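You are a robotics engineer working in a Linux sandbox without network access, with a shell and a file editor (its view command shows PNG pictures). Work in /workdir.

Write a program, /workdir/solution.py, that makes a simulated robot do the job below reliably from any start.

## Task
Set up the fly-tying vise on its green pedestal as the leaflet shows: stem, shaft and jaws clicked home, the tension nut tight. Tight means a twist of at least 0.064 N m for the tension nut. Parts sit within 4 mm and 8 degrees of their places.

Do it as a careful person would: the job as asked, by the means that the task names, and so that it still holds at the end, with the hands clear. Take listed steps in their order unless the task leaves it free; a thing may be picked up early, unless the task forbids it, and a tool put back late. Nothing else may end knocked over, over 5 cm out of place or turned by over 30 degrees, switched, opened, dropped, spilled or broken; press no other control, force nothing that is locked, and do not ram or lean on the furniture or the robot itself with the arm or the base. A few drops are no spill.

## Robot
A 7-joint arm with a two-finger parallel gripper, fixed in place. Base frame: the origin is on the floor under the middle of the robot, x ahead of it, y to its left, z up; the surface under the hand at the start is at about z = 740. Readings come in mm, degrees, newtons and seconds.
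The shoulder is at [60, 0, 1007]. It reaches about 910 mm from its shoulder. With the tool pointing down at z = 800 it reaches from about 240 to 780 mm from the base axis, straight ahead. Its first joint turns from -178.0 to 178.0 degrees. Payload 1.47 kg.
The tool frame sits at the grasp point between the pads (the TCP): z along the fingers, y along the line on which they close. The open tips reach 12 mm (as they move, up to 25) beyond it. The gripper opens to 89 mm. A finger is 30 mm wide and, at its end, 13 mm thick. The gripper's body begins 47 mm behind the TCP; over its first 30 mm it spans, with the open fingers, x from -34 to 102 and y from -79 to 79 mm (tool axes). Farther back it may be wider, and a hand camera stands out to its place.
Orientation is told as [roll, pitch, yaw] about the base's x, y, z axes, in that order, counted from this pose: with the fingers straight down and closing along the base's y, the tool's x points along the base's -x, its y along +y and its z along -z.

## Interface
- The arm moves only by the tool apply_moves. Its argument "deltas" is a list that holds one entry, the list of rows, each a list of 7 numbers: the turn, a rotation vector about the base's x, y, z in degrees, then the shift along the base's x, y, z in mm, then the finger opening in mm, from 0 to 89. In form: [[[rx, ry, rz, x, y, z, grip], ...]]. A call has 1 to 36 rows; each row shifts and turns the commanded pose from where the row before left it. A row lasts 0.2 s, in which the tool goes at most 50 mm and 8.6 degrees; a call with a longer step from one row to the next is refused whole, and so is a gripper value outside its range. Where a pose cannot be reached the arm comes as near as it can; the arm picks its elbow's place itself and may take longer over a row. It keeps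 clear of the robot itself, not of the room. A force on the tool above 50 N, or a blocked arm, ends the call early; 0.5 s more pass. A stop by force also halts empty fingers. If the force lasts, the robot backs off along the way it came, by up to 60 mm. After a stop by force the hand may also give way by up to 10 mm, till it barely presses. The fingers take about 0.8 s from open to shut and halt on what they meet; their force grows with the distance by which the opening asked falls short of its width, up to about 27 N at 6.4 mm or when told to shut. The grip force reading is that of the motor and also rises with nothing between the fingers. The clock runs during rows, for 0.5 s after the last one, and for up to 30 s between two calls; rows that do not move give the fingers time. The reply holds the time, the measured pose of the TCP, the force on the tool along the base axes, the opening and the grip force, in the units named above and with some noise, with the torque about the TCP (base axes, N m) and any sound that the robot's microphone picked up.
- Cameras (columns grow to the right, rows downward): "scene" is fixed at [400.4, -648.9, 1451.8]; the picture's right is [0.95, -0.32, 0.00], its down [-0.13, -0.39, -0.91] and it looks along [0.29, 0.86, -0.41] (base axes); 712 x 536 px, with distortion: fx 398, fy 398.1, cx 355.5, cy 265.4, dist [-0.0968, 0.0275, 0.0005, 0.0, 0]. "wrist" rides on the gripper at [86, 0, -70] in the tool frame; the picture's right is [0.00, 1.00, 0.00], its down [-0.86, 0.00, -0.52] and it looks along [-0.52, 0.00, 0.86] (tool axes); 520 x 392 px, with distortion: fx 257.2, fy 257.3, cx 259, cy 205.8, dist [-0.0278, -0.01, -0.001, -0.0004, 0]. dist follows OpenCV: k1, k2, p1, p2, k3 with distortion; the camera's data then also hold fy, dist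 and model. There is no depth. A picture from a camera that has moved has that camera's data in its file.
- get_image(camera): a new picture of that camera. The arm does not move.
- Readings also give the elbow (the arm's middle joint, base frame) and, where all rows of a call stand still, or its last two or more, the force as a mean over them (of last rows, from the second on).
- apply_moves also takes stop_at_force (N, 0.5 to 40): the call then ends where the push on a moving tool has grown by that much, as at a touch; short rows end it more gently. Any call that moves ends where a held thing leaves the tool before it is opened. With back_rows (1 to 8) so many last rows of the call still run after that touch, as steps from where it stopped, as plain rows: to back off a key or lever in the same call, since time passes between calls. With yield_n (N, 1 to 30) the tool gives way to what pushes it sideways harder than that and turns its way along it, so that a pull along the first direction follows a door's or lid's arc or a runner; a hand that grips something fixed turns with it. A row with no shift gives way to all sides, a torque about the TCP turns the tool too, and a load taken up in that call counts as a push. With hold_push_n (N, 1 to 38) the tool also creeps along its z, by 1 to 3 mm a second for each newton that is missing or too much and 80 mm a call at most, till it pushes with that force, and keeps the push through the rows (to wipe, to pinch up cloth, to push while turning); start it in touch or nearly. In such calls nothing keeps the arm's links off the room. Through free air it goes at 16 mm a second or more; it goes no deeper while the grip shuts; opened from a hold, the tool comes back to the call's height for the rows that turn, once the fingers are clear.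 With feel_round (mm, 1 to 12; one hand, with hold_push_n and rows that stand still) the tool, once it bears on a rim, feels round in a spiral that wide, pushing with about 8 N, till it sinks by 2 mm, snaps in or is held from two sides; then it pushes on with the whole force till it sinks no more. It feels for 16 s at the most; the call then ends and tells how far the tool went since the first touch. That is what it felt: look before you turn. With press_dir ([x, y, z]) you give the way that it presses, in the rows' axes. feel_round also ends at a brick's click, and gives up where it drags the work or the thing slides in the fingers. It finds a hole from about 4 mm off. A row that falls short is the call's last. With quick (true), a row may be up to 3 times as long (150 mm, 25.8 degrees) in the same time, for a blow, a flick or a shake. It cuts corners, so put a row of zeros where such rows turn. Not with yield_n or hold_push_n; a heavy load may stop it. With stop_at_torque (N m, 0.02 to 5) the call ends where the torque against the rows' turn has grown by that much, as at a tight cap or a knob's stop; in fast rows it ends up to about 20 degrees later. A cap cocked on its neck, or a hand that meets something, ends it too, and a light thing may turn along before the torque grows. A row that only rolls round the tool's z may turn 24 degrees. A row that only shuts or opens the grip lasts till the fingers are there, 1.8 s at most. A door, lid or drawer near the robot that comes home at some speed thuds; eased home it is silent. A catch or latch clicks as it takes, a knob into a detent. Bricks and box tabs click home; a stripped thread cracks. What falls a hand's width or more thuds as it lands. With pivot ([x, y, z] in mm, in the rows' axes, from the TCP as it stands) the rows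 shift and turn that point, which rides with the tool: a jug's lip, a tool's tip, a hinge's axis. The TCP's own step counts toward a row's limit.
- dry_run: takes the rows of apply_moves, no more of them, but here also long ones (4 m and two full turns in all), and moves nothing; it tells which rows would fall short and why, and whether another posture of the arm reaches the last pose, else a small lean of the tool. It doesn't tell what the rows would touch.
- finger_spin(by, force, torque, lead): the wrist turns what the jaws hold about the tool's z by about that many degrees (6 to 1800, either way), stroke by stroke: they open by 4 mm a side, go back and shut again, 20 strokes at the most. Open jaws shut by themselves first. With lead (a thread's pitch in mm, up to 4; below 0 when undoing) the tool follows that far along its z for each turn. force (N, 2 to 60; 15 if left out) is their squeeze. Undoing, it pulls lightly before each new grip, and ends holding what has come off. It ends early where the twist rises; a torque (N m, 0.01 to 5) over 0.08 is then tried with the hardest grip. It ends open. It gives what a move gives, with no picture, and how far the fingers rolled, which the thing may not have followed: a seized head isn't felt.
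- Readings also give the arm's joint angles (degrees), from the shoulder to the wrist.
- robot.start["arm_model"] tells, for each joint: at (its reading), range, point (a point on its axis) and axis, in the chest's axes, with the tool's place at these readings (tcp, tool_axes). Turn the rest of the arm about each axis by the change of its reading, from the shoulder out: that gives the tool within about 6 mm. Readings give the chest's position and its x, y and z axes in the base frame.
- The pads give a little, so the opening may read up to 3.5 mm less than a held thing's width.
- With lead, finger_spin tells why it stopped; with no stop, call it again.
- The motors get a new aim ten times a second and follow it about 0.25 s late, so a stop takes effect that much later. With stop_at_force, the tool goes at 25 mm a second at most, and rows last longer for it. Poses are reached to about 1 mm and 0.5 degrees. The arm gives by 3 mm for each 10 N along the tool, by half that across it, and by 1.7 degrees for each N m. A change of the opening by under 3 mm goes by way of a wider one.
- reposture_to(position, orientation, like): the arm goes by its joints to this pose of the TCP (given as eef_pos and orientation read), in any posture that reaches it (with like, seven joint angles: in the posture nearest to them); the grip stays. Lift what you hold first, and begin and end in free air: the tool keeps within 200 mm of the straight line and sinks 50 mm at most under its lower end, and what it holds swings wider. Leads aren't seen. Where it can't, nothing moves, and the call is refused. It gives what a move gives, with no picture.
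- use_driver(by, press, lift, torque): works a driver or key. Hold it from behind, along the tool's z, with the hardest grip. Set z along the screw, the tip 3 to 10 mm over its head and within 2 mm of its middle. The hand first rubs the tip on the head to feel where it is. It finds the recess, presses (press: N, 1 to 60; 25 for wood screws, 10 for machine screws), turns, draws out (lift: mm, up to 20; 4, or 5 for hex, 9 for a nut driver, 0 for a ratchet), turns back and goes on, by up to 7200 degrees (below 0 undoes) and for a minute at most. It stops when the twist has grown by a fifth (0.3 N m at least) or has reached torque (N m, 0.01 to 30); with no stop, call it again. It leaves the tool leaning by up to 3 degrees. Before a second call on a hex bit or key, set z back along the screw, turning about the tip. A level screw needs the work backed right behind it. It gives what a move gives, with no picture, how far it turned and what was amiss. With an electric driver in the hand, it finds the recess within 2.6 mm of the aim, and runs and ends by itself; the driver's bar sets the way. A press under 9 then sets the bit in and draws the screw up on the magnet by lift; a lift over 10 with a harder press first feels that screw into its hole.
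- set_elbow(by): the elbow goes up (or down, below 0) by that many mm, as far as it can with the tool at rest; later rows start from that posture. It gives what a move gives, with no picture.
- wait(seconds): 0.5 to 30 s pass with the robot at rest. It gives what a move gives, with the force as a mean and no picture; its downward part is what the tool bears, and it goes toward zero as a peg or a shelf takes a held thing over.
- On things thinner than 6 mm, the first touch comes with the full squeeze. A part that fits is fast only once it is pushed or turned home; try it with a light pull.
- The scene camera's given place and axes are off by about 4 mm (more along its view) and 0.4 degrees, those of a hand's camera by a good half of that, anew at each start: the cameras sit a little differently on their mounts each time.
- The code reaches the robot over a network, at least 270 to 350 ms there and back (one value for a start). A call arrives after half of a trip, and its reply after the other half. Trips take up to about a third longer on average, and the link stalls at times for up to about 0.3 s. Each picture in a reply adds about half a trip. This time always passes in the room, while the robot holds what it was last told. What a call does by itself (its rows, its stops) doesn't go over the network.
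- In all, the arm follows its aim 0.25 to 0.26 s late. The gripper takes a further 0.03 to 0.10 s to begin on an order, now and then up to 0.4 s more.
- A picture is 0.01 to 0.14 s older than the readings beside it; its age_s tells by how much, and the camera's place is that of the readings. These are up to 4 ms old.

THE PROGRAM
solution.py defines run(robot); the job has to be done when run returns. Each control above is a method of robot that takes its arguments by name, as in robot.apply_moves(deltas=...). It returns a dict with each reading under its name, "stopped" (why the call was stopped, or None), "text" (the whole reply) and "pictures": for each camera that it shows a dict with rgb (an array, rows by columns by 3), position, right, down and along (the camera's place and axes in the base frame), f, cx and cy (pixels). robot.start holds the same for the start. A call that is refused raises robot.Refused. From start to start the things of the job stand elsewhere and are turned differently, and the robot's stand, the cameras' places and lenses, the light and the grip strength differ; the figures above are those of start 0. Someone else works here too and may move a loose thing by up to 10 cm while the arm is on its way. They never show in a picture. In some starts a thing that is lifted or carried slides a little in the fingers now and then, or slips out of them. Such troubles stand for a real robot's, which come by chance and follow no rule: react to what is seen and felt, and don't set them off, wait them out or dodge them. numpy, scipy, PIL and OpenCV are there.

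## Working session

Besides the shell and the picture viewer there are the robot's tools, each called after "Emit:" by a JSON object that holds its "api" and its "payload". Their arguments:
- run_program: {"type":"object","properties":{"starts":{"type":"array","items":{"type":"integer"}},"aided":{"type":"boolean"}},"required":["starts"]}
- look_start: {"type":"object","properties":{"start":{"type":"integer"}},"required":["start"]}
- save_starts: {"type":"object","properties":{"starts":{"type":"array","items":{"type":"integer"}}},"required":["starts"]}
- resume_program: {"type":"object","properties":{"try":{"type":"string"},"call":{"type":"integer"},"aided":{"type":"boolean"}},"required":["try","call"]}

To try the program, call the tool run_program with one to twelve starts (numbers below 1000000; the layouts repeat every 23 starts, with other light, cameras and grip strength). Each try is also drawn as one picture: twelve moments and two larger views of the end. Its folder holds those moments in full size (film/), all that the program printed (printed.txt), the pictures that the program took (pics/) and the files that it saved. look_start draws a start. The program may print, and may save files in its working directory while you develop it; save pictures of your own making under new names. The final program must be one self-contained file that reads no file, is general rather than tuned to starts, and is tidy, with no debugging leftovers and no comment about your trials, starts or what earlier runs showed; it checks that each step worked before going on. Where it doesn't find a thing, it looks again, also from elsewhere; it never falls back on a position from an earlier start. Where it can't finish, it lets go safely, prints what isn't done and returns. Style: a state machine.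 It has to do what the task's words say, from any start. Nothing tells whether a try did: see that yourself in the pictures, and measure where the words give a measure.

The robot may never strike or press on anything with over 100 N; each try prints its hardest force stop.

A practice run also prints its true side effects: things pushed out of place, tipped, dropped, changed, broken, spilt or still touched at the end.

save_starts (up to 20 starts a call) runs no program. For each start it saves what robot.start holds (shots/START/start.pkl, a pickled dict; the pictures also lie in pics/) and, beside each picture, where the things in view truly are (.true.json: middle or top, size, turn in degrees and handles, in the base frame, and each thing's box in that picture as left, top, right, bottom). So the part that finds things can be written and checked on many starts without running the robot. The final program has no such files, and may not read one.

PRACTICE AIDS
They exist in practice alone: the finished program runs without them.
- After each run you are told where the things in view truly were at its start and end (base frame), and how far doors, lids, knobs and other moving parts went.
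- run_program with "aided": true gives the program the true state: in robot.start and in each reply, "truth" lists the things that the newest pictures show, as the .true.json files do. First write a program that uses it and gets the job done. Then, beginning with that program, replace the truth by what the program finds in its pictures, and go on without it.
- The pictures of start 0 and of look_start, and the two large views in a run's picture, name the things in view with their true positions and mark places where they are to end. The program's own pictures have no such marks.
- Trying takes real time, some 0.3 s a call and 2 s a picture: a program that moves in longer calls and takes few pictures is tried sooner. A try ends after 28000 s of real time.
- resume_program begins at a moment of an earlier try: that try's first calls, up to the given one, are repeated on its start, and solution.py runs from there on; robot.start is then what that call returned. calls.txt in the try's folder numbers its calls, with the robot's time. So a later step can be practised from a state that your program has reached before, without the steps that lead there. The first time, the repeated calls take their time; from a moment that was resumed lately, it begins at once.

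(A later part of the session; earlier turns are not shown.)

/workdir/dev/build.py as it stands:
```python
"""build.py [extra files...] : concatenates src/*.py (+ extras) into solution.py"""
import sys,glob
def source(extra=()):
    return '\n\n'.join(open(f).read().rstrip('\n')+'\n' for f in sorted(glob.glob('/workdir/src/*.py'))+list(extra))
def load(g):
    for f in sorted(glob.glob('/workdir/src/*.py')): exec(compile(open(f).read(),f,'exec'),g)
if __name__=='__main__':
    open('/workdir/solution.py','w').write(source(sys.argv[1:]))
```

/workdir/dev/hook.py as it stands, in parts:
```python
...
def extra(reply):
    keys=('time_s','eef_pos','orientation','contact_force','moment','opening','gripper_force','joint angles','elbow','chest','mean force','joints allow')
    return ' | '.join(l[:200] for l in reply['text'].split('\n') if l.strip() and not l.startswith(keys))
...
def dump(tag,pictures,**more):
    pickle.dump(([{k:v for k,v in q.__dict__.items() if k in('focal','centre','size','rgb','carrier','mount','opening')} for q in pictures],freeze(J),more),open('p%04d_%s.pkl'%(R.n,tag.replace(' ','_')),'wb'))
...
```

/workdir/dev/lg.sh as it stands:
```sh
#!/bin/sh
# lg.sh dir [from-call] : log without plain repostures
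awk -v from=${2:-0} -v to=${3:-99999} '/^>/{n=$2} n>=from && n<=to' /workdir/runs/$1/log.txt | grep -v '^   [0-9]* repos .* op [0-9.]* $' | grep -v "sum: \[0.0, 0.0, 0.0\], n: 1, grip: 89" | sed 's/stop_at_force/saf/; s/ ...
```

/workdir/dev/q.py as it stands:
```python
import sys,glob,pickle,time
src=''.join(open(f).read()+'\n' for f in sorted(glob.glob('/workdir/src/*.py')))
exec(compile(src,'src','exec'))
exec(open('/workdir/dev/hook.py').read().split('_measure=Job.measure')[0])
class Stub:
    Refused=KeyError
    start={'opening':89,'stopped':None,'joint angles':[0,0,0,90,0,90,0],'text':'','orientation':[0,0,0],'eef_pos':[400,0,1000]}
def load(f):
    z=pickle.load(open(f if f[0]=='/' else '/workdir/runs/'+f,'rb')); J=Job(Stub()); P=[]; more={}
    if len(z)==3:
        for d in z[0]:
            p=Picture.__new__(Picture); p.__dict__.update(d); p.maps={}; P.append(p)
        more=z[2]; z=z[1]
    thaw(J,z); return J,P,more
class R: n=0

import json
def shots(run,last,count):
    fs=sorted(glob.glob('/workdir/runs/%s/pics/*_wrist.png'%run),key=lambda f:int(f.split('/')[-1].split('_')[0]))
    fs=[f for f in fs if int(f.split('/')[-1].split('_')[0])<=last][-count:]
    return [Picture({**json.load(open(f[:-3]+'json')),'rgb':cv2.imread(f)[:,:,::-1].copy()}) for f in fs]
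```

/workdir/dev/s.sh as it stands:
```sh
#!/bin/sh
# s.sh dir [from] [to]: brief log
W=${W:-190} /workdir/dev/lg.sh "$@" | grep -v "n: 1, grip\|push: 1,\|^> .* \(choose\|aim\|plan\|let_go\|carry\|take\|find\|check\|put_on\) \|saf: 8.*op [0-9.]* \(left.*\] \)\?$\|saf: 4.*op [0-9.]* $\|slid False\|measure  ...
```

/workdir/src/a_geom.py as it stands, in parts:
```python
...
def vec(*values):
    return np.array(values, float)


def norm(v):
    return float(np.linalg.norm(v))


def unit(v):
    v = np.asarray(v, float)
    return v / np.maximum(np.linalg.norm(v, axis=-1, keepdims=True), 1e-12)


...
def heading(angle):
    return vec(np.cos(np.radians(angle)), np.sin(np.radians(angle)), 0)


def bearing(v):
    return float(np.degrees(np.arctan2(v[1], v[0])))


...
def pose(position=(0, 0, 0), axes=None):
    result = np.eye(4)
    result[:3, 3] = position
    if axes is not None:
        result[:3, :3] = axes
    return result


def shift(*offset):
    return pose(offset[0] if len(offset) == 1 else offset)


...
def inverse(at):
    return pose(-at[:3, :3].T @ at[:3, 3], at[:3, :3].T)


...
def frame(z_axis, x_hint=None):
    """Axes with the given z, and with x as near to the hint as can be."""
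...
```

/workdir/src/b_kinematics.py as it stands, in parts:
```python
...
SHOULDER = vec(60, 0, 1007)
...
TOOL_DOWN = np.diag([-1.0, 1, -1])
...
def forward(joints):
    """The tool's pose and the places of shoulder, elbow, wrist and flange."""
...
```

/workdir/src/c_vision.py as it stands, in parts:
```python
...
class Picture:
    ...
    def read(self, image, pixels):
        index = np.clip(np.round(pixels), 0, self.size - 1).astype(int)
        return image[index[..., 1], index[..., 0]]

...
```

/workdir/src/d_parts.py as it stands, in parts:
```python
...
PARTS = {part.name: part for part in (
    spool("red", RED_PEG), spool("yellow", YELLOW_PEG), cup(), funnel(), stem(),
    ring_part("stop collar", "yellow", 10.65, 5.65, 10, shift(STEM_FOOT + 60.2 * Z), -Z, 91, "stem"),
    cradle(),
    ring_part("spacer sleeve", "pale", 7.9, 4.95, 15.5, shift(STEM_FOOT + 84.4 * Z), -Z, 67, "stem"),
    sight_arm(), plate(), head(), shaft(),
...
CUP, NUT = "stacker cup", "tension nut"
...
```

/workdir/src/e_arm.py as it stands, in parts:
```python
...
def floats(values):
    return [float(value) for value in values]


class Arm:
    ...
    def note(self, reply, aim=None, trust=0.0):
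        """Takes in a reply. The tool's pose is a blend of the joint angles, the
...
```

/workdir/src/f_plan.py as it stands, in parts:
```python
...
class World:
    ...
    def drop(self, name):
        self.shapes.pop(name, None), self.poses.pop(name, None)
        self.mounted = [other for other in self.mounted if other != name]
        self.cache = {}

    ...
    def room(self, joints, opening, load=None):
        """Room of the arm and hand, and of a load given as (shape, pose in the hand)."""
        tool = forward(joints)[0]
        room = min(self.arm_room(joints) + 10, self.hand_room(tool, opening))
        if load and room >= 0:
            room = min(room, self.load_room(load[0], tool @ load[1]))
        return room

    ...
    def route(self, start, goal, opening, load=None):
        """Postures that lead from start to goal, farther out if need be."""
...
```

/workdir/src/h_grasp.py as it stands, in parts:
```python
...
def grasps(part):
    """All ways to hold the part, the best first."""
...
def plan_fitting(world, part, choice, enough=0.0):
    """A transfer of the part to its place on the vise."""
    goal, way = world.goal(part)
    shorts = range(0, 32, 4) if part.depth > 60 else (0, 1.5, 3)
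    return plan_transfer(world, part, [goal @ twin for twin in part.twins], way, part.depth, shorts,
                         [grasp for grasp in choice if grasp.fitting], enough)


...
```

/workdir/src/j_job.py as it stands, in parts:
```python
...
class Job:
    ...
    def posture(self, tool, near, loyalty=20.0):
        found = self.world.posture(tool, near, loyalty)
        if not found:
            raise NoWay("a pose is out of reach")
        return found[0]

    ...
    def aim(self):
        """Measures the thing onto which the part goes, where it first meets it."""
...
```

```bash
cd /workdir; W=210 dev/s.sh 037_start3 730 960 | head -70
```

```text
   732 repos  t 1262.8 [519.3, 238.3, 974.2] F [0.3, -0.5, 0.7] op 88.8 stops so far: 1, the hardest at 50 N
   734 repos  t 1265.4 [494.5, 254.5, 968.6] F [0.3, 0.7, 0.4] op 88.8 stops so far: 1, the hardest at 50 N
   735 repos  t 1267.5 [469.5, 278.3, 967.2] F [0.5, -0.9, -0.7] op 88.8 stops so far: 1, the hardest at 50 N
   736 repos  t 1269.7 [444.5, 303.2, 974.0] F [0.0, -1.1, -0.3] op 88.8 stops so far: 1, the hardest at 50 N
   738 repos  t 1272.9 [502.8, 293.4, 987.9] F [-0.4, 0.1, 0.0] op 88.8 stops so far: 1, the hardest at 50 N
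 measure shaft 0.44 moved [-0.3  0.2 -0.4] [-0.1 -0.1 -0.7] rel [-1.5 -0.7 -1. ] r[ 0.6 -0.7 -0.1] err [-0.  -0.5 -1. ] 3
   740 repos  t 1276.4 [203.7, 528.9, 848.1] F [-0.2, 0.1, -0.1] op 88.8 stops so far: 1, the hardest at 50 N
   741 repos  t 1278.3 [201.4, 530.0, 799.6] F [-0.2, 0.2, -0.6] op 88.8 stops so far: 1, the hardest at 50 N
   743 repos  t 1280.9 [222.2, 506.5, 809.6] F [-0.2, -1.0, 0.5] op 88.8 stops so far: 1, the hardest at 50 N
   744 repos  t 1282.9 [222.7, 472.3, 867.5] F [1.1, 0.3, -0.1] op 88.8 stops so far: 1, the hardest at 50 N
   745 repos  t 1284.0 [222.0, 471.2, 817.7] F [0.3, 0.6, 0.3] op 88.8 stops so far: 1, the hardest at 50 N
   747 repos  t 1286.9 [263.2, 451.0, 856.2] F [-0.5, 0.0, -0.6] op 88.8 stops so far: 1, the hardest at 50 N
   748 repos  t 1288.1 [263.8, 450.5, 806.5] F [-0.5, -0.4, -0.7] op 88.8 stops so far: 1, the hardest at 50 N
 close washer 0.63 [237.5 484.7 748. ] r[  -0.     0.  -120.4] moved [ 0.2  0.8 -0. ] tilt 0 err [ 0.5  0.7 -0. ] 3
 plan fit g0.0 c0.5 lean 0/89 short 1.5 w 19.6 [ 0.   0.  26.4] r[  0. 180.   0.] 0s
   751 repos  t 1293.3 [238.3, 484.2, 820.4] F [-0.8, 0.2, 0.5] op 28.4 stops so far: 1, the hardest at 50 N
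   753 apply {saf: 4, sum: [-0.0, -0.0, -40.0], n: 14, grip: 28.6} t 1297.5 [236.4, 484.6, 778.1] F [1.5, -0.3, 0.5] op 28.4 stops so far: 1, the hardest at 50 N
   757 apply {saf: 8, sum: [0.0, 0.0, 45.0], n: 16, grip: 0.0} t 1306.7 [237.0, 484.1, 818.3] F [1.0, -0.3, 0.7] op 19.8 left -103.4 side [ 284.7 -104.5  125.9] stops so far: 1, the hardest at 50 N
   758 repos  t 1308.1 [238.0, 483.6, 867.3] F [0.4, -0.1, -0.2] op 19.8 stops so far: 1, the hardest at 50 N
   759 repos  t 1309.3 [236.6, 483.8, 927.9] F [-0.2, -0.4, 0.0] op 19.8 stops so far: 1, the hardest at 50 N
   760 repos  t 1311.6 [555.2, 398.5, 1012.0] F [-0.3, -0.6, 0.1] op 19.8 stops so far: 1, the hardest at 50 N
   761 repos  t 1314.0 [457.6, 209.8, 1110.3] F [0.1, 0.7, 0.6] op 19.8 stops so far: 1, the hardest at 50 N
   762 repos  t 1315.4 [458.2, 210.6, 1030.6] F [0.6, 0.3, 0.3] op 19.8 stops so far: 1, the hardest at 50 N
   763 repos  t 1316.7 [459.6, 210.8, 970.0] F [-0.3, -0.5, -0.7] op 19.8 stops so far: 1, the hardest at 50 N
   764 repos  t 1318.0 [458.4, 209.9, 918.9] F [0.7, 0.9, 0.8] op 19.8 stops so far: 1, the hardest at 50 N
   766 repos  t 1319.8 [468.0, 234.1, 919.9] F [0.0, 0.5, -0.2] op 19.8 stops so far: 1, the hardest at 50 N
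   767 apply {push: 3, n: 22, grip: 0.0} t 1325.1 [475.3, 256.3, 919.0] F [-1.0, -2.1, 0.3] op 19.8 left 1.5 side [ 0.2 -0.1 -0.1] stops so far: 1, the hardest at 50 N
   770 apply {saf: 8, sum: [-15.8, -42.1, 0.4], n: 9, grip: 28.6} t 1330.6 [461.3, 216.3, 920.4] F [-0.2, 0.9, -0.6] op 28.2 stops so far: 1, the hardest at 50 N
   771 repos  t 1332.8 [435.8, 213.7, 924.2] F [-0.7, 0.6, -0.1] op 28.2 stops so far: 1, the hardest at 50 N
   772 repos  t 1334.1 [451.7, 249.7, 892.2] F [-0.8, -0.1, 0.1] op 28.2 stops so far: 1, the hardest at 50 N
   775 repos  t 1337.7 [452.1, 249.0, 942.2] F [-0.1, -0.4, -0.9] op 88.5 stops so far: 1, the hardest at 50 N
   776 repos  t 1339.3 [450.6, 251.5, 1002.9] F [-0.1, 0.0, 0.1] op 88.5 stops so far: 1, the hardest at 50 N
   777 repos  t 1341.5 [575.1, 339.0, 1031.6] F [-0.1, 0.4, 0.0] op 88.5 stops so far: 1, the hardest at 50 N
   778 repos  t 1343.5 [449.9, 352.0, 967.6] F [0.0, -0.5, 0.3] op 88.5 stops so far: 1, the hardest at 50 N
   779 repos  t 1344.7 [450.8, 353.5, 918.9] F [-0.9, 0.0, -0.4] op 88.5 stops so far: 1, the hardest at 50 N
   781 repos  t 1346.5 [449.9, 352.9, 969.0] F [-0.6, 0.3, -0.4] op 88.5 stops so far: 1, the hardest at 50 N
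   782 repos  t 1348.1 [450.0, 352.6, 1029.3] F [0.3, -0.2, 0.4] op 88.5 stops so far: 1, the hardest at 50 N
   783 repos  t 1350.2 [479.8, 299.4, 986.2] F [0.5, 1.4, -0.3] op 88.5 stops so far: 1, the hardest at 50 N
   784 repos  t 1352.2 [507.1, 272.8, 980.6] F [0.7, 0.2, -0.5] op 88.5 stops so far: 1, the hardest at 50 N
   785 repos  t 1354.3 [556.5, 248.7, 1012.1] F [-0.4, 0.2, 0.3] op 88.5 stops so far: 1, the hardest at 50 N
   786 repos  t 1355.5 [556.7, 248.2, 950.8] F [0.0, -0.3, 0.1] op 88.5 stops so far: 1, the hardest at 50 N
   787 repos  t 1356.5 [556.4, 248.3, 901.9] F [0.7, 0.6, -0.8] op 88.5 stops so far: 1, the hardest at 50 N
   789 repos  t 1359.2 [556.6, 248.2, 950.6] F [-0.9, 0.2, -0.1] op 88.5 stops so far: 1, the hardest at 50 N
   790 repos  t 1361.5 [438.3, 307.9, 1013.3] F [0.9, 0.5, -0.5] op 88.5 stops so far: 1, the hardest at 50 N
   791 repos  t 1363.4 [437.8, 309.0, 964.5] F [-0.7, -0.3, 0.1] op 88.5 stops so far: 1, the hardest at 50 N
   793 repos  t 1365.6 [447.5, 283.5, 962.7] F [-0.6, 0.2, 0.4] op 88.5 stops so far: 1, the hardest at 50 N
   794 repos  t 1367.5 [466.2, 250.8, 980.1] F [-0.7, -0.4, 0.6] op 88.5 stops so far: 1, the hardest at 50 N
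   796 repos  t 1369.9 [507.3, 251.0, 963.6] F [-0.1, -0.3, -0.3] op 88.5 stops so far: 1, the hardest at 50 N
   797 repos  t 1371.8 [531.2, 253.3, 963.8] F [0.0, -0.1, -0.3] op 88.5 stops so far: 1, the hardest at 50 N
 measure washer 0.50 moved [ 0.9 -1.5  0.6] [ 0.5 -0.2 -0.9] rel [-0.4  0.6 -0.1] r[ 0.6 -0.2 -1. ] err [ 0.3 -0.  -0.1] 3
   799 repos  t 1374.0 [519.5, 241.8, 968.4] F [0.7, -0.3, -0.1] op 88.5 stops so far: 1, the hardest at 50 N
   801 repos  t 1376.5 [493.7, 255.7, 962.0] F [0.4, -0.5, 0.2] op 88.5 stops so far: 1, the hardest at 50 N
   802 repos  t 1378.7 [468.1, 275.8, 961.9] F [0.2, 0.0, 0.7] op 88.5 stops so far: 1, the hardest at 50 N
   803 repos  t 1380.8 [441.2, 301.1, 968.9] F [-0.5, 0.1, 0.2] op 88.5 stops so far: 1, the hardest at 50 N
   805 repos  t 1383.8 [499.1, 296.0, 983.3] F [0.3, 0.5, 0.3] op 88.5 stops so far: 1, the hardest at 50 N
 measure shaft 0.46 moved [ 0.4 -1.1  0.5] [ 0.  -0.3  0.1] rel [-0.6  0.  -0.5] r[ 0.9 -0.5 -0.1] err [-0.3 -0.9 -0.5] 3
   807 repos  t 1386.6 [773.4, 209.5, 821.1] F [0.4, -0.8, 0.5] op 88.5 stops so far: 1, the hardest at 50 N
   809 repos  t 1389.1 [736.7, 233.4, 805.1] F [-0.5, -0.9, 1.1] op 88.5 stops so far: 1, the hardest at 50 N
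   810 repos  t 1391.1 [698.8, 224.0, 799.1] F [0.3, 0.3, -0.4] op 88.5 stops so far: 1, the hardest at 50 N
   812 repos  t 1393.9 [731.0, 194.3, 803.2] F [-0.2, 0.6, 0.2] op 88.5 stops so far: 1, the hardest at 50 N
   813 repos  t 1396.3 [764.9, 170.1, 821.0] F [-1.1, 0.0, -0.7] op 88.5 stops so far: 1, the hardest at 50 N
 close crank 0.56 [778.1 204.4 746. ] r[ -12.5   -1.8 -166.2] moved [-0.5  2.8  0.8] tilt 9 err [-0.4  0.7  0.4] 3
 plan fit g0.3 c1.3 lean 8/72 short 1.5 w 17.8 [ 6.4  0.  20.9] r[  -0. -163.   -0.] 2s
   816 repos  t 1402.3 [762.4, 186.1, 810.9] F [-0.7, -0.3, -0.8] op 26.4 stops so far: 1, the hardest at 50 N
   817 repos  t 1404.4 [769.9, 202.9, 813.1] F [-0.3, 0.6, -0.7] op 26.4 stops so far: 1, the hardest at 50 N
   819 apply {saf: 4, sum: [5.7, 1.2, -39.6], n: 14, grip: 26.8} t 1408.6 [773.7, 204.0, 773.2] F [-0.4, -0.4, 0.1] op 26.4 stops so far: 1, the hardest at 50 N
   823 apply {saf: 8, sum: [0.0, 0.0, 45.0], n: 16, grip: 0.0} t 1417.7 [774.7, 204.5, 812.0] F [0.5, -0.1, 0.6] op 17.9 left -38.3 side [-282.1  105.3  127.6] stops so far: 1, the hardest at 50 N
   824 repos  t 1421.2 [835.6, 134.0, 877.9] F [0.2, -0.2, -0.6] op 17.9 stops so far: 1, the hardest at 50 N
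   825 repos  t 1423.6 [724.4, 172.7, 914.1] F [0.0, -0.1, -0.5] op 17.9 stops so far: 1, the hardest at 50 N
   826 repos  t 1425.7 [458.4, 209.4, 976.2] F [-0.4, 0.1, 0.6] op 17.9 stops so far: 1, the hardest at 50 N
```

View /workdir/runs/037_start3/film.png

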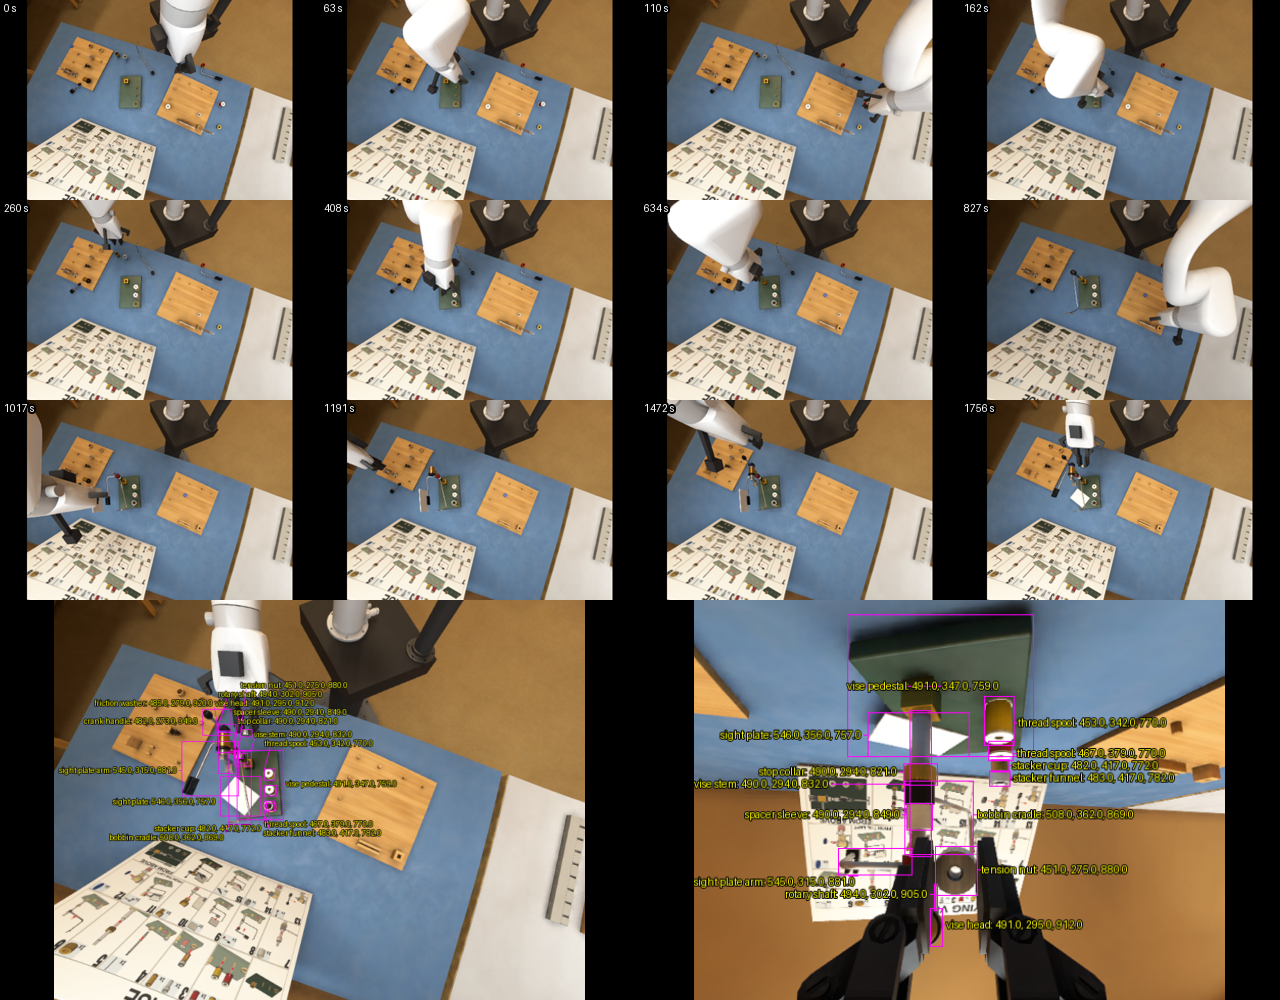

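```bash
cd /workdir; grep -n "stops so far" runs/036_start3/log.txt | head -2 | cut -c1-250;  grep -n "stopped" runs/036_start3/log.txt | grep -v "as was asked\|sank" | head -3 | cut -c1-300; sed -i "s/'joints allow')/'joints allow','stops so far')/" dev/hook.py; sed -i 's/stops so far: .*N$//' runs/037_start3/log.txt; W=200 dev/s.sh 037_start3 826 1008 | head -50;
```

```text
   830 apply {push: 3, n: 19, grip: 0.0} t 1433.6 [475.2, 253.8, 925.7] F [-1.0, 0.7, -0.1] op 17.9 left 1.9 side [-0.3  0.1 -0.5] 
 measure crank 0.67 moved [-0.5 -1.1 -0.2] [-0.   0.5  0. ] rel [ 0.6 -0.2 -0.4] r[ 0.5 -0.7 -0. ] err [ 0.5 -0.2  0.2] 3
 measure shaft 0.45 moved [-0.7 -0.5 -0.3] [ 0.9  0.7 -0.2] rel [ 0.2 -0.5 -0.8] r[-0.1  0.1 -0.3] err [-0.6 -0.6 -0.8] 3
 close tension nut 0.51 [606.2  79.1 756.7] r[  0.   -0.  -48.8] moved [1.1 2.6 0.2] tilt 0 err [0.2 0.1 0.7] 3
 plan fit g0.5 c0.8 lean 0/90 short 0 w 21.3 [ 0.   0.  28.2] r[  0. 180.   0.] 0s
   886 reposture_to REFUSED it found no way there; nothing moved {'position': array([457.1, 206.5, 969.1]), 'orientation': array([ 90.1,  30.1, -20.3]), 'like': array([-22.3,  34.2,  16.9, 141. , -78.
! SETBACK 886 carry tension nut the arm refused a move (it found no way there; nothing moved)
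> 886 recover tension nut cpu 11
   888 apply {saf: 5, sum: [-56.7, -32.6, -0.3], n: 26, grip: 0.0} t 1530.8 [606.1, 79.0, 828.3] F [0.3, -0.2, -0.7] op 21.6 left 134.3 side [-172.6   63.9  118.6] 
   902 reposture_to REFUSED it found no way there; nothing moved {'position': array([ 516.3,  330.2, 1011. ]), 'orientation': array([  -8.5,  -20.5, -141.8]), 'like': array([ 31.8,  43.1,   1.9,  46.3
 measure shaft 0.48 moved [1.  0.8 0.9] [-0.7  0.   0.4] rel [-0.9  0.2  0.1] r[ 0.2 -0.6  0.1] err [-0.3 -0.4  0.2] 3
 plan fit g0.5 c0.8 lean -1/89 short 0 w 21.3 [ 0.   0.  28.2] r[  0. 180.   0.] 0s
   920 repos  t 1584.0 [456.8, 206.8, 972.6] F [-1.0, -0.2, -1.2] op 20.3 heard: thud | 
 slid True true [-1.4 -0.4  1.7] 0.26 -> 0.49 [-1.2  0.   0. ] [  0. -24.   0.]
 plan fit g0.5 c0.8 lean -1/78 short 0 w 21.3 [ 4.9  0.  27.9] r[  -0. -156.   -0.] 0s
! SETBACK 922 carry tension nut no clear way for the arm
> 922 recover tension nut cpu 14
   931 reposture_to REFUSED it found no way there; nothing moved {'position': array([ 693.5,  208.3, 1019.2]), 'orientation': array([ -5.5, -55.9,  20.1]), 'like': array([  10.8,   15.1,    0.1,  109.
   931 reposture_to REFUSED it found no way there; nothing moved {'position': array([712.2,  64.1, 974.9]), 'orientation': array([ 45.3, -26.3, -60.2]), 'like': array([ -8.4,  17.4,   6.2, 115.1, -63.
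   931 reposture_to REFUSED it found no way there; nothing moved {'position': array([ 655.5,  186.6, 1042.9]), 'orientation': array([-21.6, -50.9,  37.2]), 'like': array([  19.7,    4.4,   -8.1,  121.
   931 reposture_to REFUSED it found no way there; nothing moved {'position': array([ 659.7,  159.3, 1007.8]), 'orientation': array([ 23.3, -44.6, -30.7]), 'like': array([  4.7,   6.5,   7.7, 120.2, -
   931 reposture_to REFUSED it found no way there; nothing moved {'position': array([ 672.2,  140.6, 1048.1]), 'orientation': array([ 42.6, -41.8, -43.8]), 'like': array([ -2.4,   6.1,   7.2, 118.7, -
! SETBACK 931 aim tension nut there is no place to look from
> 931 recover tension nut cpu 15
   938 reposture_to REFUSED it found no way there; nothing moved {'position': array([ 580.5,  238. , 1077.7]), 'orientation': array([  9.2, -58.2,   1.3]), 'like': array([ 39.4,  -8.2, -18.1, 127.9, -
   938 reposture_to REFUSED it found no way there; nothing moved {'position': array([ 623.8,   40.1, 1073.4]), 'orientation': array([ 54.6, -22.6, -73.7]), 'like': array([ 19.8,  -8.3, -24. , 130.9, -
   938 reposture_to REFUSED it found no way there; nothing moved {'position': array([ 617.3,  127.5, 1096.6]), 'orientation': array([ 27.5, -53.9, -34.7]), 'like': array([ 27.8, -10. , -16.2, 127.5, -
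   938 reposture_to REFUSED it found no way there; nothing moved {'position': array([ 638. ,   80.4, 1129.2]), 'orientation': array([ 55.2, -19.8, -88.3]), 'like': array([ 30.5,  -9.7, -19.8, 122.1, -
   938 reposture_to REFUSED it found no way there; nothing moved {'position': array([ 592.1,  119.7, 1149.5]), 'orientation': array([ 65.4, -16.5, -71.8]), 'like': array([ 23.9, -16.5, -20.1, 130. , -
! SETBACK 938 aim tension nut there is no place to look from
> 938 recover tension nut cpu 17
   945 reposture_to REFUSED it found no way there; nothing moved {'position': array([ 584.7,  341.7, 1145.5]), 'orientation': array([ 39.5, -56. , -25.9]), 'like': array([ 17. ,  -2.4,  13.4, 115.4, -
   945 reposture_to REFUSED it found no way there; nothing moved {'position': array([ 722.5,  165.2, 1193.1]), 'orientation': array([ 68.6, -12. , -78.8]), 'like': array([ -9.2,   7.2,  19.8, 102.1, -
   945 reposture_to REFUSED it found no way there; nothing moved {'position': array([ 607.3,  272.4, 1152.7]), 'orientation': array([  6.6, -64.5,   9.8]), 'like': array([   2.4,   -5.6,   18.1,  119.
   945 reposture_to REFUSED it found no way there; nothing moved {'position': array([ 634. ,  229.2, 1156.4]), 'orientation': array([ 52.8, -41.4, -59. ]), 'like': array([  7. ,  -4.5,  13.9, 116. , -
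   945 reposture_to REFUSED it found no way there; nothing moved {'position': array([ 658.7,  183.6, 1229. ]), 'orientation': array([ 64.2,   3.2, -96.1]), 'like': array([  7.5,  -4.4,  12.4, 106.5, -
! SETBACK 945 aim tension nut there is no place to look from
> 945 recover tension nut cpu 18
   951 reposture_to REFUSED it found no way there; nothing moved {'position': array([ 611.4,  228.5, 1076.6]), 'orientation': array([ -3.9, -53.8,   4.8]), 'like': array([  34.6,   -3.1,  -10. ,  121.
   951 reposture_to REFUSED it found no way there; nothing moved {'position': array([601.8,  65.3, 964.7]), 'orientation': array([ 41.2, -18.2, -69. ]), 'like': array([  5.7,  -1.7,  -5.5, 137.9, -52.
   951 reposture_to REFUSED it found no way there; nothing moved {'position': array([ 585.9,  180. , 1010.5]), 'orientation': array([-14.4, -46.3,  29.3]), 'like': array([  21.1,   -5.3,   -7. ,  134.
   951 reposture_to REFUSED it found no way there; nothing moved {'position': array([ 613.2,  126.4, 1030.6]), 'orientation': array([ 18.1, -44.1, -33.8]), 'like': array([ 27.3,  -4.9, -12.9, 128. , -
   951 reposture_to REFUSED it found no way there; nothing moved {'position': array([ 632.3,   94. , 1063.9]), 'orientation': array([ 42.7, -16.7, -89.5]), 'like': array([ 22.1,  -3.9,  -8.5, 121.1, -
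! SETBACK 951 aim tension nut there is no place to look from
> 951 recover tension nut cpu 19
   959 reposture_to REFUSED it found no way there; nothing moved {'position': array([ 590.4,  239.8, 1066. ]), 'orientation': array([ -3.4, -55.2,   9.6]), 'like': array([  59. ,   -6.4,  -33.5,  125.
   959 reposture_to REFUSED it found no way there; nothing moved {'position': array([ 629.2,   57.8, 1011.1]), 'orientation': array([ 43. , -26.4, -68.8]), 'like': array([ 41. ,  -2.8, -39.7, 130.5, -
   959 reposture_to REFUSED it found no way there; nothing moved {'position': array([ 614.2,  157.3, 1069.4]), 'orientation': array([ -8.7, -53.1,  11.3]), 'like': array([  44.7,   -7.8,  -29.3,  127.
   959 reposture_to REFUSED it found no way there; nothing moved {'position': array([ 618.2,  123.8, 1040.4]), 'orientation': array([ 31.6, -39.8, -54.5]), 'like': array([ 47.3,  -5.5, -31.9, 126.4, -
   959 reposture_to REFUSED it found no way there; nothing moved {'position': array([ 617. ,  119.8, 1080.4]), 'orientation': array([ 49.4, -32.7, -62.1]), 'like': array([ 47.5, -10.7, -38.4, 128.7, -
```

```bash
cd /workdir; awk '/^   [0-9]/{n=$1} (n>=883 && n<=888)||(n>=914 && n<=925)' runs/037_start3/log.txt | cut -c1-280 | grep -v "^>"; sed -n '690,730p' runs/037_start3/calls.txt | grep -v "reposture_to$\|get_image$" | head -20; diff <(head -730 runs/036_start3/calls.txt) <(head -730 runs/037_start3/calls.txt) | head -5
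```

```text
   883 apply {sum: [0.0, 0.0, 0.0], n: 1, grip: 0.0} t 1516.1 [605.6, 79.1, 784.7] F [0.0, -0.1, 1.6] op 21.6 
   885 apply {stop_at_force: 8, sum: [0.0, 0.0, 45.0], n: 16, grip: 0.0} t 1520.6 [606.5, 78.3, 830.5] F [-0.5, 0.1, -1.4] op 21.6 left 134.1 side [-172.7   64.   117.7] 
   886 repos  t 1523.0 [662.6, 111.2, 829.6] F [0.5, -0.6, -0.2] op 21.6 
   886 reposture_to REFUSED it found no way there; nothing moved {'position': array([457.1, 206.5, 969.1]), 'orientation': array([ 90.1,  30.1, -20.3]), 'like': array([-22.3,  34.2,  16.9, 141. , -78.7, -79.7, -56. ])}
! SETBACK 886 carry tension nut the arm refused a move (it found no way there; nothing moved)
   887 wait {seconds: 0.5} t 1524.7 [662.7, 111.4, 829.5] F [-0.3, 0.5, -0.4] op 21.6 left 70.6 side [-225.1   83.4  110.3] 
   888 apply {stop_at_force: 5, sum: [-56.7, -32.6, -0.3], n: 26, grip: 0.0} t 1530.8 [606.1, 79.0, 828.3] F [0.3, -0.2, -0.7] op 21.6 left 134.3 side [-172.6   63.9  118.6] 
   914 repos  t 1571.4 [448.7, 309.0, 971.8] F [0.5, 0.1, -1.0] op 21.6 
 measure shaft 0.48 moved [1.  0.8 0.9] [-0.7  0.   0.4] rel [-0.9  0.2  0.1] r[ 0.2 -0.6  0.1] err [-0.3 -0.4  0.2] 3
 plan fit g0.5 c0.8 lean -1/89 short 0 w 21.3 [ 0.   0.  28.2] r[  0. 180.   0.] 0s
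   916 repos  t 1573.7 [448.3, 309.0, 1022.2] F [0.5, 0.5, 0.1] op 21.6 
   917 repos  t 1575.0 [449.5, 309.2, 1081.6] F [0.4, 0.2, -0.5] op 21.6 
   918 repos  t 1577.2 [659.3, 182.6, 957.2] F [-0.7, 0.5, -0.7] op 21.6 
   919 repos  t 1579.3 [649.1, 187.9, 889.5] F [-1.6, 1.6, -0.9] op 21.6 
   920 repos  t 1584.0 [456.8, 206.8, 972.6] F [-1.0, -0.2, -1.2] op 20.3 heard: thud | 
   921 repos  t 1587.2 [458.2, 206.7, 922.2] F [0.5, 0.1, 0.2] op 20.3 
 slid True true [-1.4 -0.4  1.7] 0.26 -> 0.49 [-1.2  0.   0. ] [  0. -24.   0.]
 plan fit g0.5 c0.8 lean -1/78 short 0 w 21.3 [ 4.9  0.  27.9] r[  -0. -156.   -0.] 0s
! SETBACK 922 carry tension nut no clear way for the arm
   923 wait {seconds: 0.5} t 1589.7 [458.2, 206.7, 922.1] F [-0.6, -0.8, -0.3] op 20.3 left 38.4 side [ 0.4 -0.1  6.3] 
   924 repos  t 1592.0 [482.8, 190.5, 826.6] F [-0.5, -0.8, -0.3] op 20.3 
   925 repos  t 1593.8 [457.1, 207.3, 970.9] F [-0.4, 0.8, -0.9] op 20.3 
694 1188.1 s apply_moves
701 1202.8 s apply_moves
702 1204.3 s apply_moves
704 1208.9 s apply_moves
710 1224.2 s apply_moves
711 1232.5 s apply_moves
712 1234.2 s apply_moves
713 1235.4 s apply_moves
714 1238.1 s apply_moves
719 1246.4 s apply_moves
3,730c3,730
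< 3 5.5 s get_image
< 4 7.1 s reposture_to
< 5 7.5 s get_image
< 6 9.2 s reposture_to
```

```bash
cd /workdir/dev; export OMP_NUM_THREADS=1 OPENBLAS_NUM_THREADS=1; ls ../runs/037_start3/ck* | head; cat > /tmp/t.py <<'E'
exec(open('q.py').read())
J,_,_=load(sorted(glob.glob('/workdir/runs/037_start3/ck*'))[3]); w=J.world; print(w.mounted[-1],J.unchecked)
p=PARTS[NUT]; T=plan_fitting(w,p,grasps(p)); print(T.above,T.before)
w.drop(NUT); load_=(p.shape,inverse(T.grasp.tool))
goal=w.posture(shift(-37.3*T.way)@T.goal@T.grasp.tool,T.before,20.)[0]
st=[T.above]+w.route(T.above,goal,21.6,load_)
for a,b in zip(st,st[1:]):
    q=a+(b-a)*np.linspace(0,1,21)[:,None]; P=forward(q)[0][:,:3,3]; d=unit(P[-1]-P[0]); off=(P-P[0])-np.outer((P-P[0])@d,d)
    print(b.round(0),P[-1].round(0),'dev %.0f sink %.0f'%(np.linalg.norm(off,axis=1).max(),min(P[0,2],P[-1,2])-P[:,2].min()))
E
python /tmp/t.py; grep -h REFUSED ../runs/03[4-7]*/log.txt | sed 's/.*position.: array(//; s/), .orientation.*like.: array(/ /; s/  */ /g' | awk '!s[substr($0,1,12)]++' | grep -v "946.9" | head -8
```

```text
../runs/037_start3/ck0731.pkl
../runs/037_start3/ck0770.pkl
../runs/037_start3/ck0798.pkl
../runs/037_start3/ck0833.pkl
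../runs/037_start3/ck0858.pkl
crank Part(name='crank', colour='black', shape=<__main__.Shape object at 0x7fadbe547a10>, goal=array([[  0. ,   0. ,   1. ,  72.6],
       [  0. ,  -1. ,   0. ,  18. ],
       [  1. ,   0. ,   0. , 180. ],
       [  0. ,   0. ,   0. ,   1. ]]), way=array([-1., -0., -0.]), depth=18, pinches=[Pinch(start=(0, 0, -4.7), end=(0, 0, 4.7), across=array([0., 1., 0.]), width=17.8, approach=array([-0., -0., -1.]), cost=0, least=3.5), Pinch(start=(53, 0, 0), end=(65, 0, 0), across=array([0., 1., 0.]), width=12.6, approach=array([-0., -0., -1.]), cost=2.5, least=8)], spins=1, flip=array([[ 1.,  0.,  0.,  0.],
       [ 0., -1., -0.,  0.],
       [ 0.,  0., -1.,  0.],
       [ 0.,  0.,  0.,  1.]]), base='shaft', spare=None)
[ 10.53  24.73  -2.71 107.86   1.3   47.54 -64.  ] [-22.49  43.69  16.51 138.63 -79.71 -78.54 -64.  ]
[ -6.  29.   7. 124. -39. -16. -60.] [666. 102. 829.] dev 50 sink 14
[-22.  33.  16. 141. -79. -79. -56.] [458. 207. 970.] dev 37 sink 0
[-22.  44.  17. 139. -80. -79. -64.] [458. 207. 920.] dev 1 sink 0
[ 116.9, -325.9, 947.3] [-79.3, -36.3, -0.8, 155.8, -0.6, 48.5, 0.5])}
[ 78.4, -330.5, 947.5] [-85.4, -36.2, -1.4, 155.7, -1. , 48.6, 0.8])}
[ 64.2, -331.1, 947.5] [-86.4, -36.2, -2.8, 155.6, -2.3, 48.7, 1.9])}
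[ 456.3, 433.3, 1044.8] [ 19. , 17.6, 52.4, 102.4, 110.1, -42.3, 80. ])}
[457.1, 206.5, 969.1] [-22.3, 34.2, 16.9, 141. , -78.7, -79.7, -56. ])}
[ 516.3, 330.2, 1011. ] [ 31.8, 43.1, 1.9, 46.3, 5.9, 111.7, -2. ])}
[ 693.5, 208.3, 1019.2] [ 10.8, 15.1, 0.1, 109.2, -82.5, -2.2, -102.7])}
[712.2, 64.1, 974.9] [ -8.4, 17.4, 6.2, 115.1, -63.2, -6.1, -68.6])}
```

```bash
cd /workdir/dev; cat > x_rep.py <<'E'
np.set_printoptions(suppress=True,linewidth=200,precision=0)
def run(robot):
    arm=Arm(robot); t=[0]; f=open('log.txt','w')
    def go(q,tag=''):
        q=vec(*q); aim=forward(q)[0]; a=Rotation.from_matrix(aim[:3,:3]@TOOL_DOWN).as_euler('xyz',degrees=True); old=arm.joints
        try: r=robot.reposture_to(position=floats(aim[:3,3]),orientation=floats(a),like=floats(q))
        except robot.Refused as e: print(tag,'REF',q,str(e)[:60],file=f); return False
        arm.note(r); print(tag,'ok',q,'d %.0f mm %.0f dt %.1f'%(np.abs(q-old).max(),norm(aim[:3,3]-forward(old)[0][:3,3]),r['time_s']-t[0]),'off',(arm.joints-q).round(),r['stopped'] or '',file=f); t[0]=r['time_s']; f.flush(); return True
    A=vec(-6,22,7,124,-39,-16,-60); B=vec(-22.3,34.2,16.9,141,-78.7,-79.7,-56)
    H=vec(10,5,0,100,0,50,-60)
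    go((arm.joints+H)/2); go(H); go(A)
    for k in range(2): go(B,'AB'); go(A,'BA')
    for s in np.linspace(0,1,9)[1:]: go(A+(B-A)*s,'sub')
    for j6 in (-80,-70,-60):
        for j7 in (range(-160,161,20) if j6!=-70 else range(160,-161,-20)): go((-22,25,17,130,-79,j6,j7),'scan')
    go(A); go(H)
E
python build.py x_rep.py
```

```text
(no output)
```

Emit:
{"api": "run_program", "payload": {"starts": [3], "aided": true}}

```text
start 3: the program ran to its end; ended at 113 s after 68 calls; force stops 0; side effects: none; picture: runs/038_start3/film.png
truly, at the start (base frame, mm): vise pedestal middle [484.0, 348.0, 759.0], turned -115.0 degrees; thread spool middle [85.0, 608.0, 754.0], turned 56.0 degrees; thread spool middle [345.0, 498.0, 762.0], turned 65.0 degrees; stacker cup middle [469.0, 131.0, 756.0], turned -133.0 degrees; stacker funnel middle [435.0, 170.0, 758.0], turned -108.0 degrees; stop collar middle [150.0, 707.0, 745.0], turned 122.0 degrees; bobbin cradle middle [349.0, 236.0, 784.0], turned 98.0 degrees; spacer sleeve middle [221.0, 602.0, 756.0], turned -40.0 degrees; sight plate arm middle [46.0, 431.0, 751.0], turned -44.0 degrees; sight plate middle [307.0, 609.0, 779.0], turned -50.0 degrees; vise head middle [666.0, 199.0, 769.0], turned -139.0 degrees; friction washer middle [696.0, -51.0, 750.0], turned 148.0 degrees; crank handle middle [750.0, 197.0, 750.0], turned 103.0 degrees; vise stem middle [251.0, 660.0, 824.0], turned -50.0 degrees; rotary shaft middle [751.0, 102.0, 770.0], turned -139.0 degrees; tension nut middle [606.0, 79.0, 761.0], turned -49.0 degrees
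truly, at the end (base frame, mm): vise pedestal middle [484.0, 348.0, 759.0], turned -115.0 degrees; thread spool middle [85.0, 608.0, 754.0], turned 56.0 degrees; thread spool middle [345.0, 498.0, 762.0], turned 65.0 degrees; stacker cup middle [469.0, 131.0, 756.0], turned -133.0 degrees; stacker funnel middle [435.0, 170.0, 758.0], turned -108.0 degrees; stop collar middle [150.0, 707.0, 745.0], turned 122.0 degrees; bobbin cradle middle [349.0, 236.0, 784.0], turned 98.0 degrees; spacer sleeve middle [221.0, 602.0, 756.0], turned -40.0 degrees; sight plate arm middle [46.0, 431.0, 751.0], turned -44.0 degrees; sight plate middle [307.0, 609.0, 779.0], turned -50.0 degrees; vise head middle [666.0, 199.0, 769.0], turned -139.0 degrees; friction washer middle [696.0, -51.0, 750.0], turned 148.0 degrees; crank handle middle [750.0, 197.0, 750.0], turned 103.0 degrees; vise stem middle [251.0, 660.0, 824.0], turned -50.0 degrees; rotary shaft middle [751.0, 102.0, 770.0], turned -139.0 degrees; tension nut middle [606.0, 79.0, 761.0], turned -49.0 degrees
```

```bash
cd /workdir; sed 's/\. */ /g; s/  */ /g' runs/038_start3/log.txt | cut -c1-110
```

```text
 ok [ 34 -1 0 110 0 59 -91 ] d 31 mm 221 dt 1 5 off [ 9 0 -10 -0 0 -0 0 ] 
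 ok [ 10 5 0 100 0 50 -60 ] d 33 mm 250 dt 2 4 off [ 3 0 -3 0 0 0 -0 ] 
 ok [ -6 22 7 124 -39 -16 -60 ] d 66 mm 186 dt 2 4 off [ 2 -0 -1 1 3 -0 -2 ] 
AB ok [-22 34 17 141 -79 -80 -56 ] d 63 mm 260 dt 4 5 off [ 112 -127 -115 19 72 80 -96 ] 
BA ok [ -6 22 7 124 -39 -16 -60 ] d 115 mm 261 dt 3 2 off [-2 0 3 0 4 0 -4 ] 
AB ok [-22 34 17 141 -79 -80 -56 ] d 64 mm 261 dt 4 0 off [-69 63 58 17 39 82 -71 ] 
BA ok [ -6 22 7 124 -39 -16 -60 ] d 85 mm 261 dt 3 6 off [-1 0 1 -0 0 1 -0 ] 
sub ok [ -8 24 8 126 -44 -24 -60 ] d 9 mm 26 dt 1 2 off [-1 -0 2 0 2 0 -2 ] 
sub ok [-10 25 9 128 -49 -32 -59 ] d 8 mm 29 dt 1 1 off [ 0 -0 0 0 1 0 -0 ] 
sub ok [-12 27 11 130 -54 -40 -58 ] d 8 mm 32 dt 1 2 off [ 0 -0 0 0 1 -0 -1 ] 
sub ok [-14 28 12 132 -59 -48 -58 ] d 8 mm 36 dt 1 3 off [-0 0 0 0 -0 0 -0 ] 
sub ok [-16 30 13 135 -64 -56 -58 ] d 8 mm 37 dt 1 1 off [-0 -0 0 0 0 0 -0 ] 
sub ok [-18 31 14 137 -69 -64 -57 ] d 8 mm 39 dt 1 2 off [ 0 -0 0 0 0 0 -0 ] 
sub ok [-20 33 16 139 -74 -72 -56 ] d 8 mm 40 dt 1 3 off [ 0 -0 -0 0 0 0 0 ] 
sub ok [-22 34 17 141 -79 -80 -56 ] d 8 mm 42 dt 1 2 off [ 0 -0 -0 0 0 0 0 ] 
scan ok [ -22 25 17 130 -79 -80 -160 ] d 104 mm 102 dt 3 1 off [ 1 0 -1 -0 0 -1 0 ] 
scan ok [ -22 25 17 130 -79 -80 -140 ] d 20 mm 0 dt 1 4 off [ 1 -0 -1 0 0 -0 -0 ] 
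scan ok [ -22 25 17 130 -79 -80 -120 ] d 20 mm 0 dt 1 4 off [-0 -0 0 0 0 0 0 ] 
scan ok [ -22 25 17 130 -79 -80 -100 ] d 20 mm 1 dt 1 4 off [-1 0 1 0 -0 0 -0 ] 
scan ok [-22 25 17 130 -79 -80 -80 ] d 20 mm 1 dt 1 5 off [-2 0 2 -0 -1 1 0 ] 
scan ok [-22 25 17 130 -79 -80 -60 ] d 20 mm 0 dt 1 4 off [-0 0 0 0 -0 0 0 ] 
scan ok [-22 25 17 130 -79 -80 -40 ] d 20 mm 1 dt 1 4 off [-1 0 1 0 -0 0 0 ] 
scan ok [-22 25 17 130 -79 -80 -20 ] d 20 mm 1 dt 1 4 off [ 0 -0 -0 0 0 0 0 ] 
scan ok [-22 25 17 130 -79 -80 0 ] d 20 mm 0 dt 1 4 off [-1 -0 1 0 0 0 0 ] 
scan ok [-22 25 17 130 -79 -80 20 ] d 20 mm 1 dt 1 4 off [-1 0 2 0 -0 0 -0 ] 
scan ok [-22 25 17 130 -79 -80 40 ] d 20 mm 1 dt 1 5 off [-0 0 0 -0 -0 0 0 ] 
scan ok [-22 25 17 130 -79 -80 60 ] d 20 mm 1 dt 1 4 off [-1 0 1 0 -0 1 0 ] 
scan ok [-22 25 17 130 -79 -80 80 ] d 20 mm 1 dt 1 5 off [-2 0 2 0 -0 1 -0 ] 
scan ok [-22 25 17 130 -79 -80 100 ] d 20 mm 1 dt 1 4 off [-1 -0 1 0 0 0 -0 ] 
scan ok [-22 25 17 130 -79 -80 120 ] d 20 mm 1 dt 1 4 off [-2 0 2 0 -0 1 -0 ] 
scan ok [-22 25 17 130 -79 -80 140 ] d 20 mm 0 dt 1 4 off [-1 -0 1 0 -0 0 -0 ] 
scan ok [-22 25 17 130 -79 -80 160 ] d 20 mm 1 dt 1 4 off [-2 0 2 0 -0 0 -0 ] 
scan ok [-22 25 17 130 -79 -70 160 ] d 10 mm 45 dt 1 2 off [ 0 0 -0 0 0 -0 -0 ] 
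scan ok [-22 25 17 130 -79 -70 140 ] d 20 mm 1 dt 1 5 off [ 1 -0 -1 0 0 -0 -0 ] 
scan ok [-22 25 17 130 -79 -70 120 ] d 20 mm 0 dt 1 4 off [ 2 -0 -2 -0 0 -0 0 ] 
scan ok [-22 25 17 130 -79 -70 100 ] d 20 mm 1 dt 1 5 off [ 0 0 -0 0 0 -0 -0 ] 
scan ok [-22 25 17 130 -79 -70 80 ] d 20 mm 1 dt 1 4 off [ 1 -0 -1 0 0 -0 0 ] 
scan ok [-22 25 17 130 -79 -70 60 ] d 20 mm 1 dt 1 4 off [ 0 0 0 0 0 -0 -0 ] 
scan ok [-22 25 17 130 -79 -70 40 ] d 20 mm 0 dt 1 4 off [ 1 -0 -1 -0 0 -0 0 ] 
scan ok [-22 25 17 130 -79 -70 20 ] d 20 mm 1 dt 1 4 off [ 2 -0 -2 0 0 -0 0 ] 
scan ok [-22 25 17 130 -79 -70 0 ] d 20 mm 1 dt 1 5 off [ 1 0 -1 -0 -0 -0 0 ] 
scan ok [-22 25 17 130 -79 -70 -20 ] d 20 mm 1 dt 1 4 off [ 2 -0 -2 -0 -0 -1 0 ] 
scan ok [-22 25 17 130 -79 -70 -40 ] d 20 mm 0 dt 1 5 off [ 1 -0 -1 0 0 -0 0 ] 
scan ok [-22 25 17 130 -79 -70 -60 ] d 20 mm 1 dt 1 4 off [ 2 -0 -2 -0 0 -1 0 ] 
scan ok [-22 25 17 130 -79 -70 -80 ] d 20 mm 0 dt 1 5 off [ 1 -0 -1 0 0 -0 -0 ] 
scan ok [ -22 25 17 130 -79 -70 -100 ] d 20 mm 1 dt 1 4 off [ 2 -0 -2 0 0 -0 -0 ] 
scan ok [ -22 25 17 130 -79 -70 -120 ] d 20 mm 1 dt 1 3 off [ 1 0 -1 0 0 -0 0 ] 
scan ok [ -22 25 17 130 -79 -70 -140 ] d 20 mm 1 dt 1 4 off [ 2 -0 -2 0 0 -0 0 ] 
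scan ok [ -22 25 17 130 -79 -70 -160 ] d 20 mm 1 dt 1 5 off [ 1 -0 -1 0 0 -0 0 ] 
scan ok [ -22 25 17 130 -79 -60 -160 ] d 10 mm 46 dt 1 2 off [ 1 0 -1 -0 0 -1 0 ] 
scan ok [ -22 25 17 130 -79 -60 -140 ] d 20 mm 1 dt 1 5 off [ 0 0 -0 -0 -0 -0 0 ] 
scan ok [ -22 25 17 130 -79 -60 -120 ] d 20 mm 1 dt 1 4 off [-1 -0 1 -0 -1 0 0 ] 
scan ok [ -22 25 17 130 -79 -60 -100 ] d 20 mm 1 dt 1 4 off [-2 0 2 0 0 0 -1 ] 
scan ok [-22 25 17 130 -79 -60 -80 ] d 21 mm 0 dt 1 7 off [-0 0 0 0 0 0 -0 ] 
scan ok [-22 25 17 130 -79 -60 -60 ] d 20 mm 0 dt 1 4 off [-1 0 1 0 -0 1 0 ] 
scan ok [-22 25 17 130 -79 -60 -40 ] d 20 mm 0 dt 1 4 off [-0 0 0 -0 -0 0 -0 ] 
scan ok [-22 25 17 130 -79 -60 -20 ] d 20 mm 1 dt 1 5 off [-1 0 1 0 0 0 -0 ] 
scan ok [-22 25 17 130 -79 -60 0 ] d 20 mm 0 dt 1 4 off [ 0 0 -0 -0 0 -0 0 ] 
scan ok [-22 25 17 130 -79 -60 20 ] d 20 mm 0 dt 1 5 off [-1 0 1 -0 -0 0 -0 ] 
scan ok [-22 25 17 130 -79 -60 40 ] d 20 mm 0 dt 1 4 off [-2 0 2 0 -0 0 -0 ] 
scan ok [-22 25 17 130 -79 -60 60 ] d 20 mm 1 dt 1 4 off [-1 0 0 0 0 0 -0 ] 
scan ok [-22 25 17 130 -79 -60 80 ] d 20 mm 2 dt 1 5 off [-2 0 2 0 -0 1 -0 ] 
scan ok [-22 25 17 130 -79 -60 100 ] d 20 mm 1 dt 1 4 off [-0 0 0 -0 -0 0 1 ] 
scan ok [-22 25 17 130 -79 -60 120 ] d 19 mm 1 dt 1 4 off [-1 0 1 -0 -0 0 0 ] 
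scan ok [-22 25 17 130 -79 -60 140 ] d 20 mm 1 dt 1 5 off [-0 0 0 -0 -0 0 0 ] 
scan ok [-22 25 17 130 -79 -60 160 ] d 20 mm 1 dt 1 4 off [-1 0 1 0 0 0 -0 ] 
 ok [ -6 22 7 124 -39 -16 -60 ] d 220 mm 190 dt 5 3 off [ 1 0 -2 -1 -3 0 3 ] 
 ok [ 10 5 0 100 0 50 -60 ] d 66 mm 185 dt 2 2 off [-2 -0 2 0 -0 -0 0 ] 
```

```bash
cd /workdir/dev; cat > x_rep.py <<'E'
import pickle
def run(robot):
    arm=Arm(robot); t=[0]; D=[]; w=World(); w.floor=860; rng=np.random.default_rng(int(robot.start['eef_pos'][0]))
    ahead=bearing(arm.tool[:3,3]-SHOULDER)
    def go(q):
        q=vec(*q); aim=forward(q)[0]; a=Rotation.from_matrix(aim[:3,:3]@TOOL_DOWN).as_euler('xyz',degrees=True); old=arm.joints
        try: r=robot.reposture_to(position=floats(aim[:3,3]),orientation=floats(a),like=floats(q))
        except robot.Refused as e: D.append((old,q,None,0)); return False
        arm.note(r); D.append((old,q,arm.joints,r['time_s']-t[0])); t[0]=r['time_s']; return np.abs(arm.joints-q).max()<12
    def small(q,step=12):
        a=arm.joints; n=int(np.abs(q-a).max()/step)+1
        return all(go(a+(q-a)*(k+1)/n) for k in range(n))
    while len(D)<420:
        lean=rng.choice([0,30,50,75,90,90,90]); side=heading(rng.uniform(0,360))
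        tool=pose(vec(60,0,rng.uniform(980,1060))+rng.uniform(400,640)*heading(ahead+rng.uniform(-35,35)),frame(-Z*np.cos(np.radians(lean))+side*np.sin(np.radians(lean)),heading(rng.uniform(0,360))+rng.normal()*Z))
        f=w.posture(tool,arm.joints)
        if not f or f[1]>3 or w.room(f[0],89)<10: continue
        a,b=arm.joints,f[0]
        if min(w.room(a+(b-a)*s,89) for s in np.linspace(.1,.9,9))<0: continue
        n=int(np.abs(b-a).max()/75)+1
        for k in range(n):
            q0=a+(b-a)*k/n; q=a+(b-a)*(k+1)/n
            if not go(q):
                if np.abs(arm.joints-q0).max()>12 and not go(q0): small(q0,25)
                go((q0+q)/2) and go(q); break
    pickle.dump(D,open('D.pkl','wb'))
E
python build.py x_rep.py
```

```text
(no output)
```

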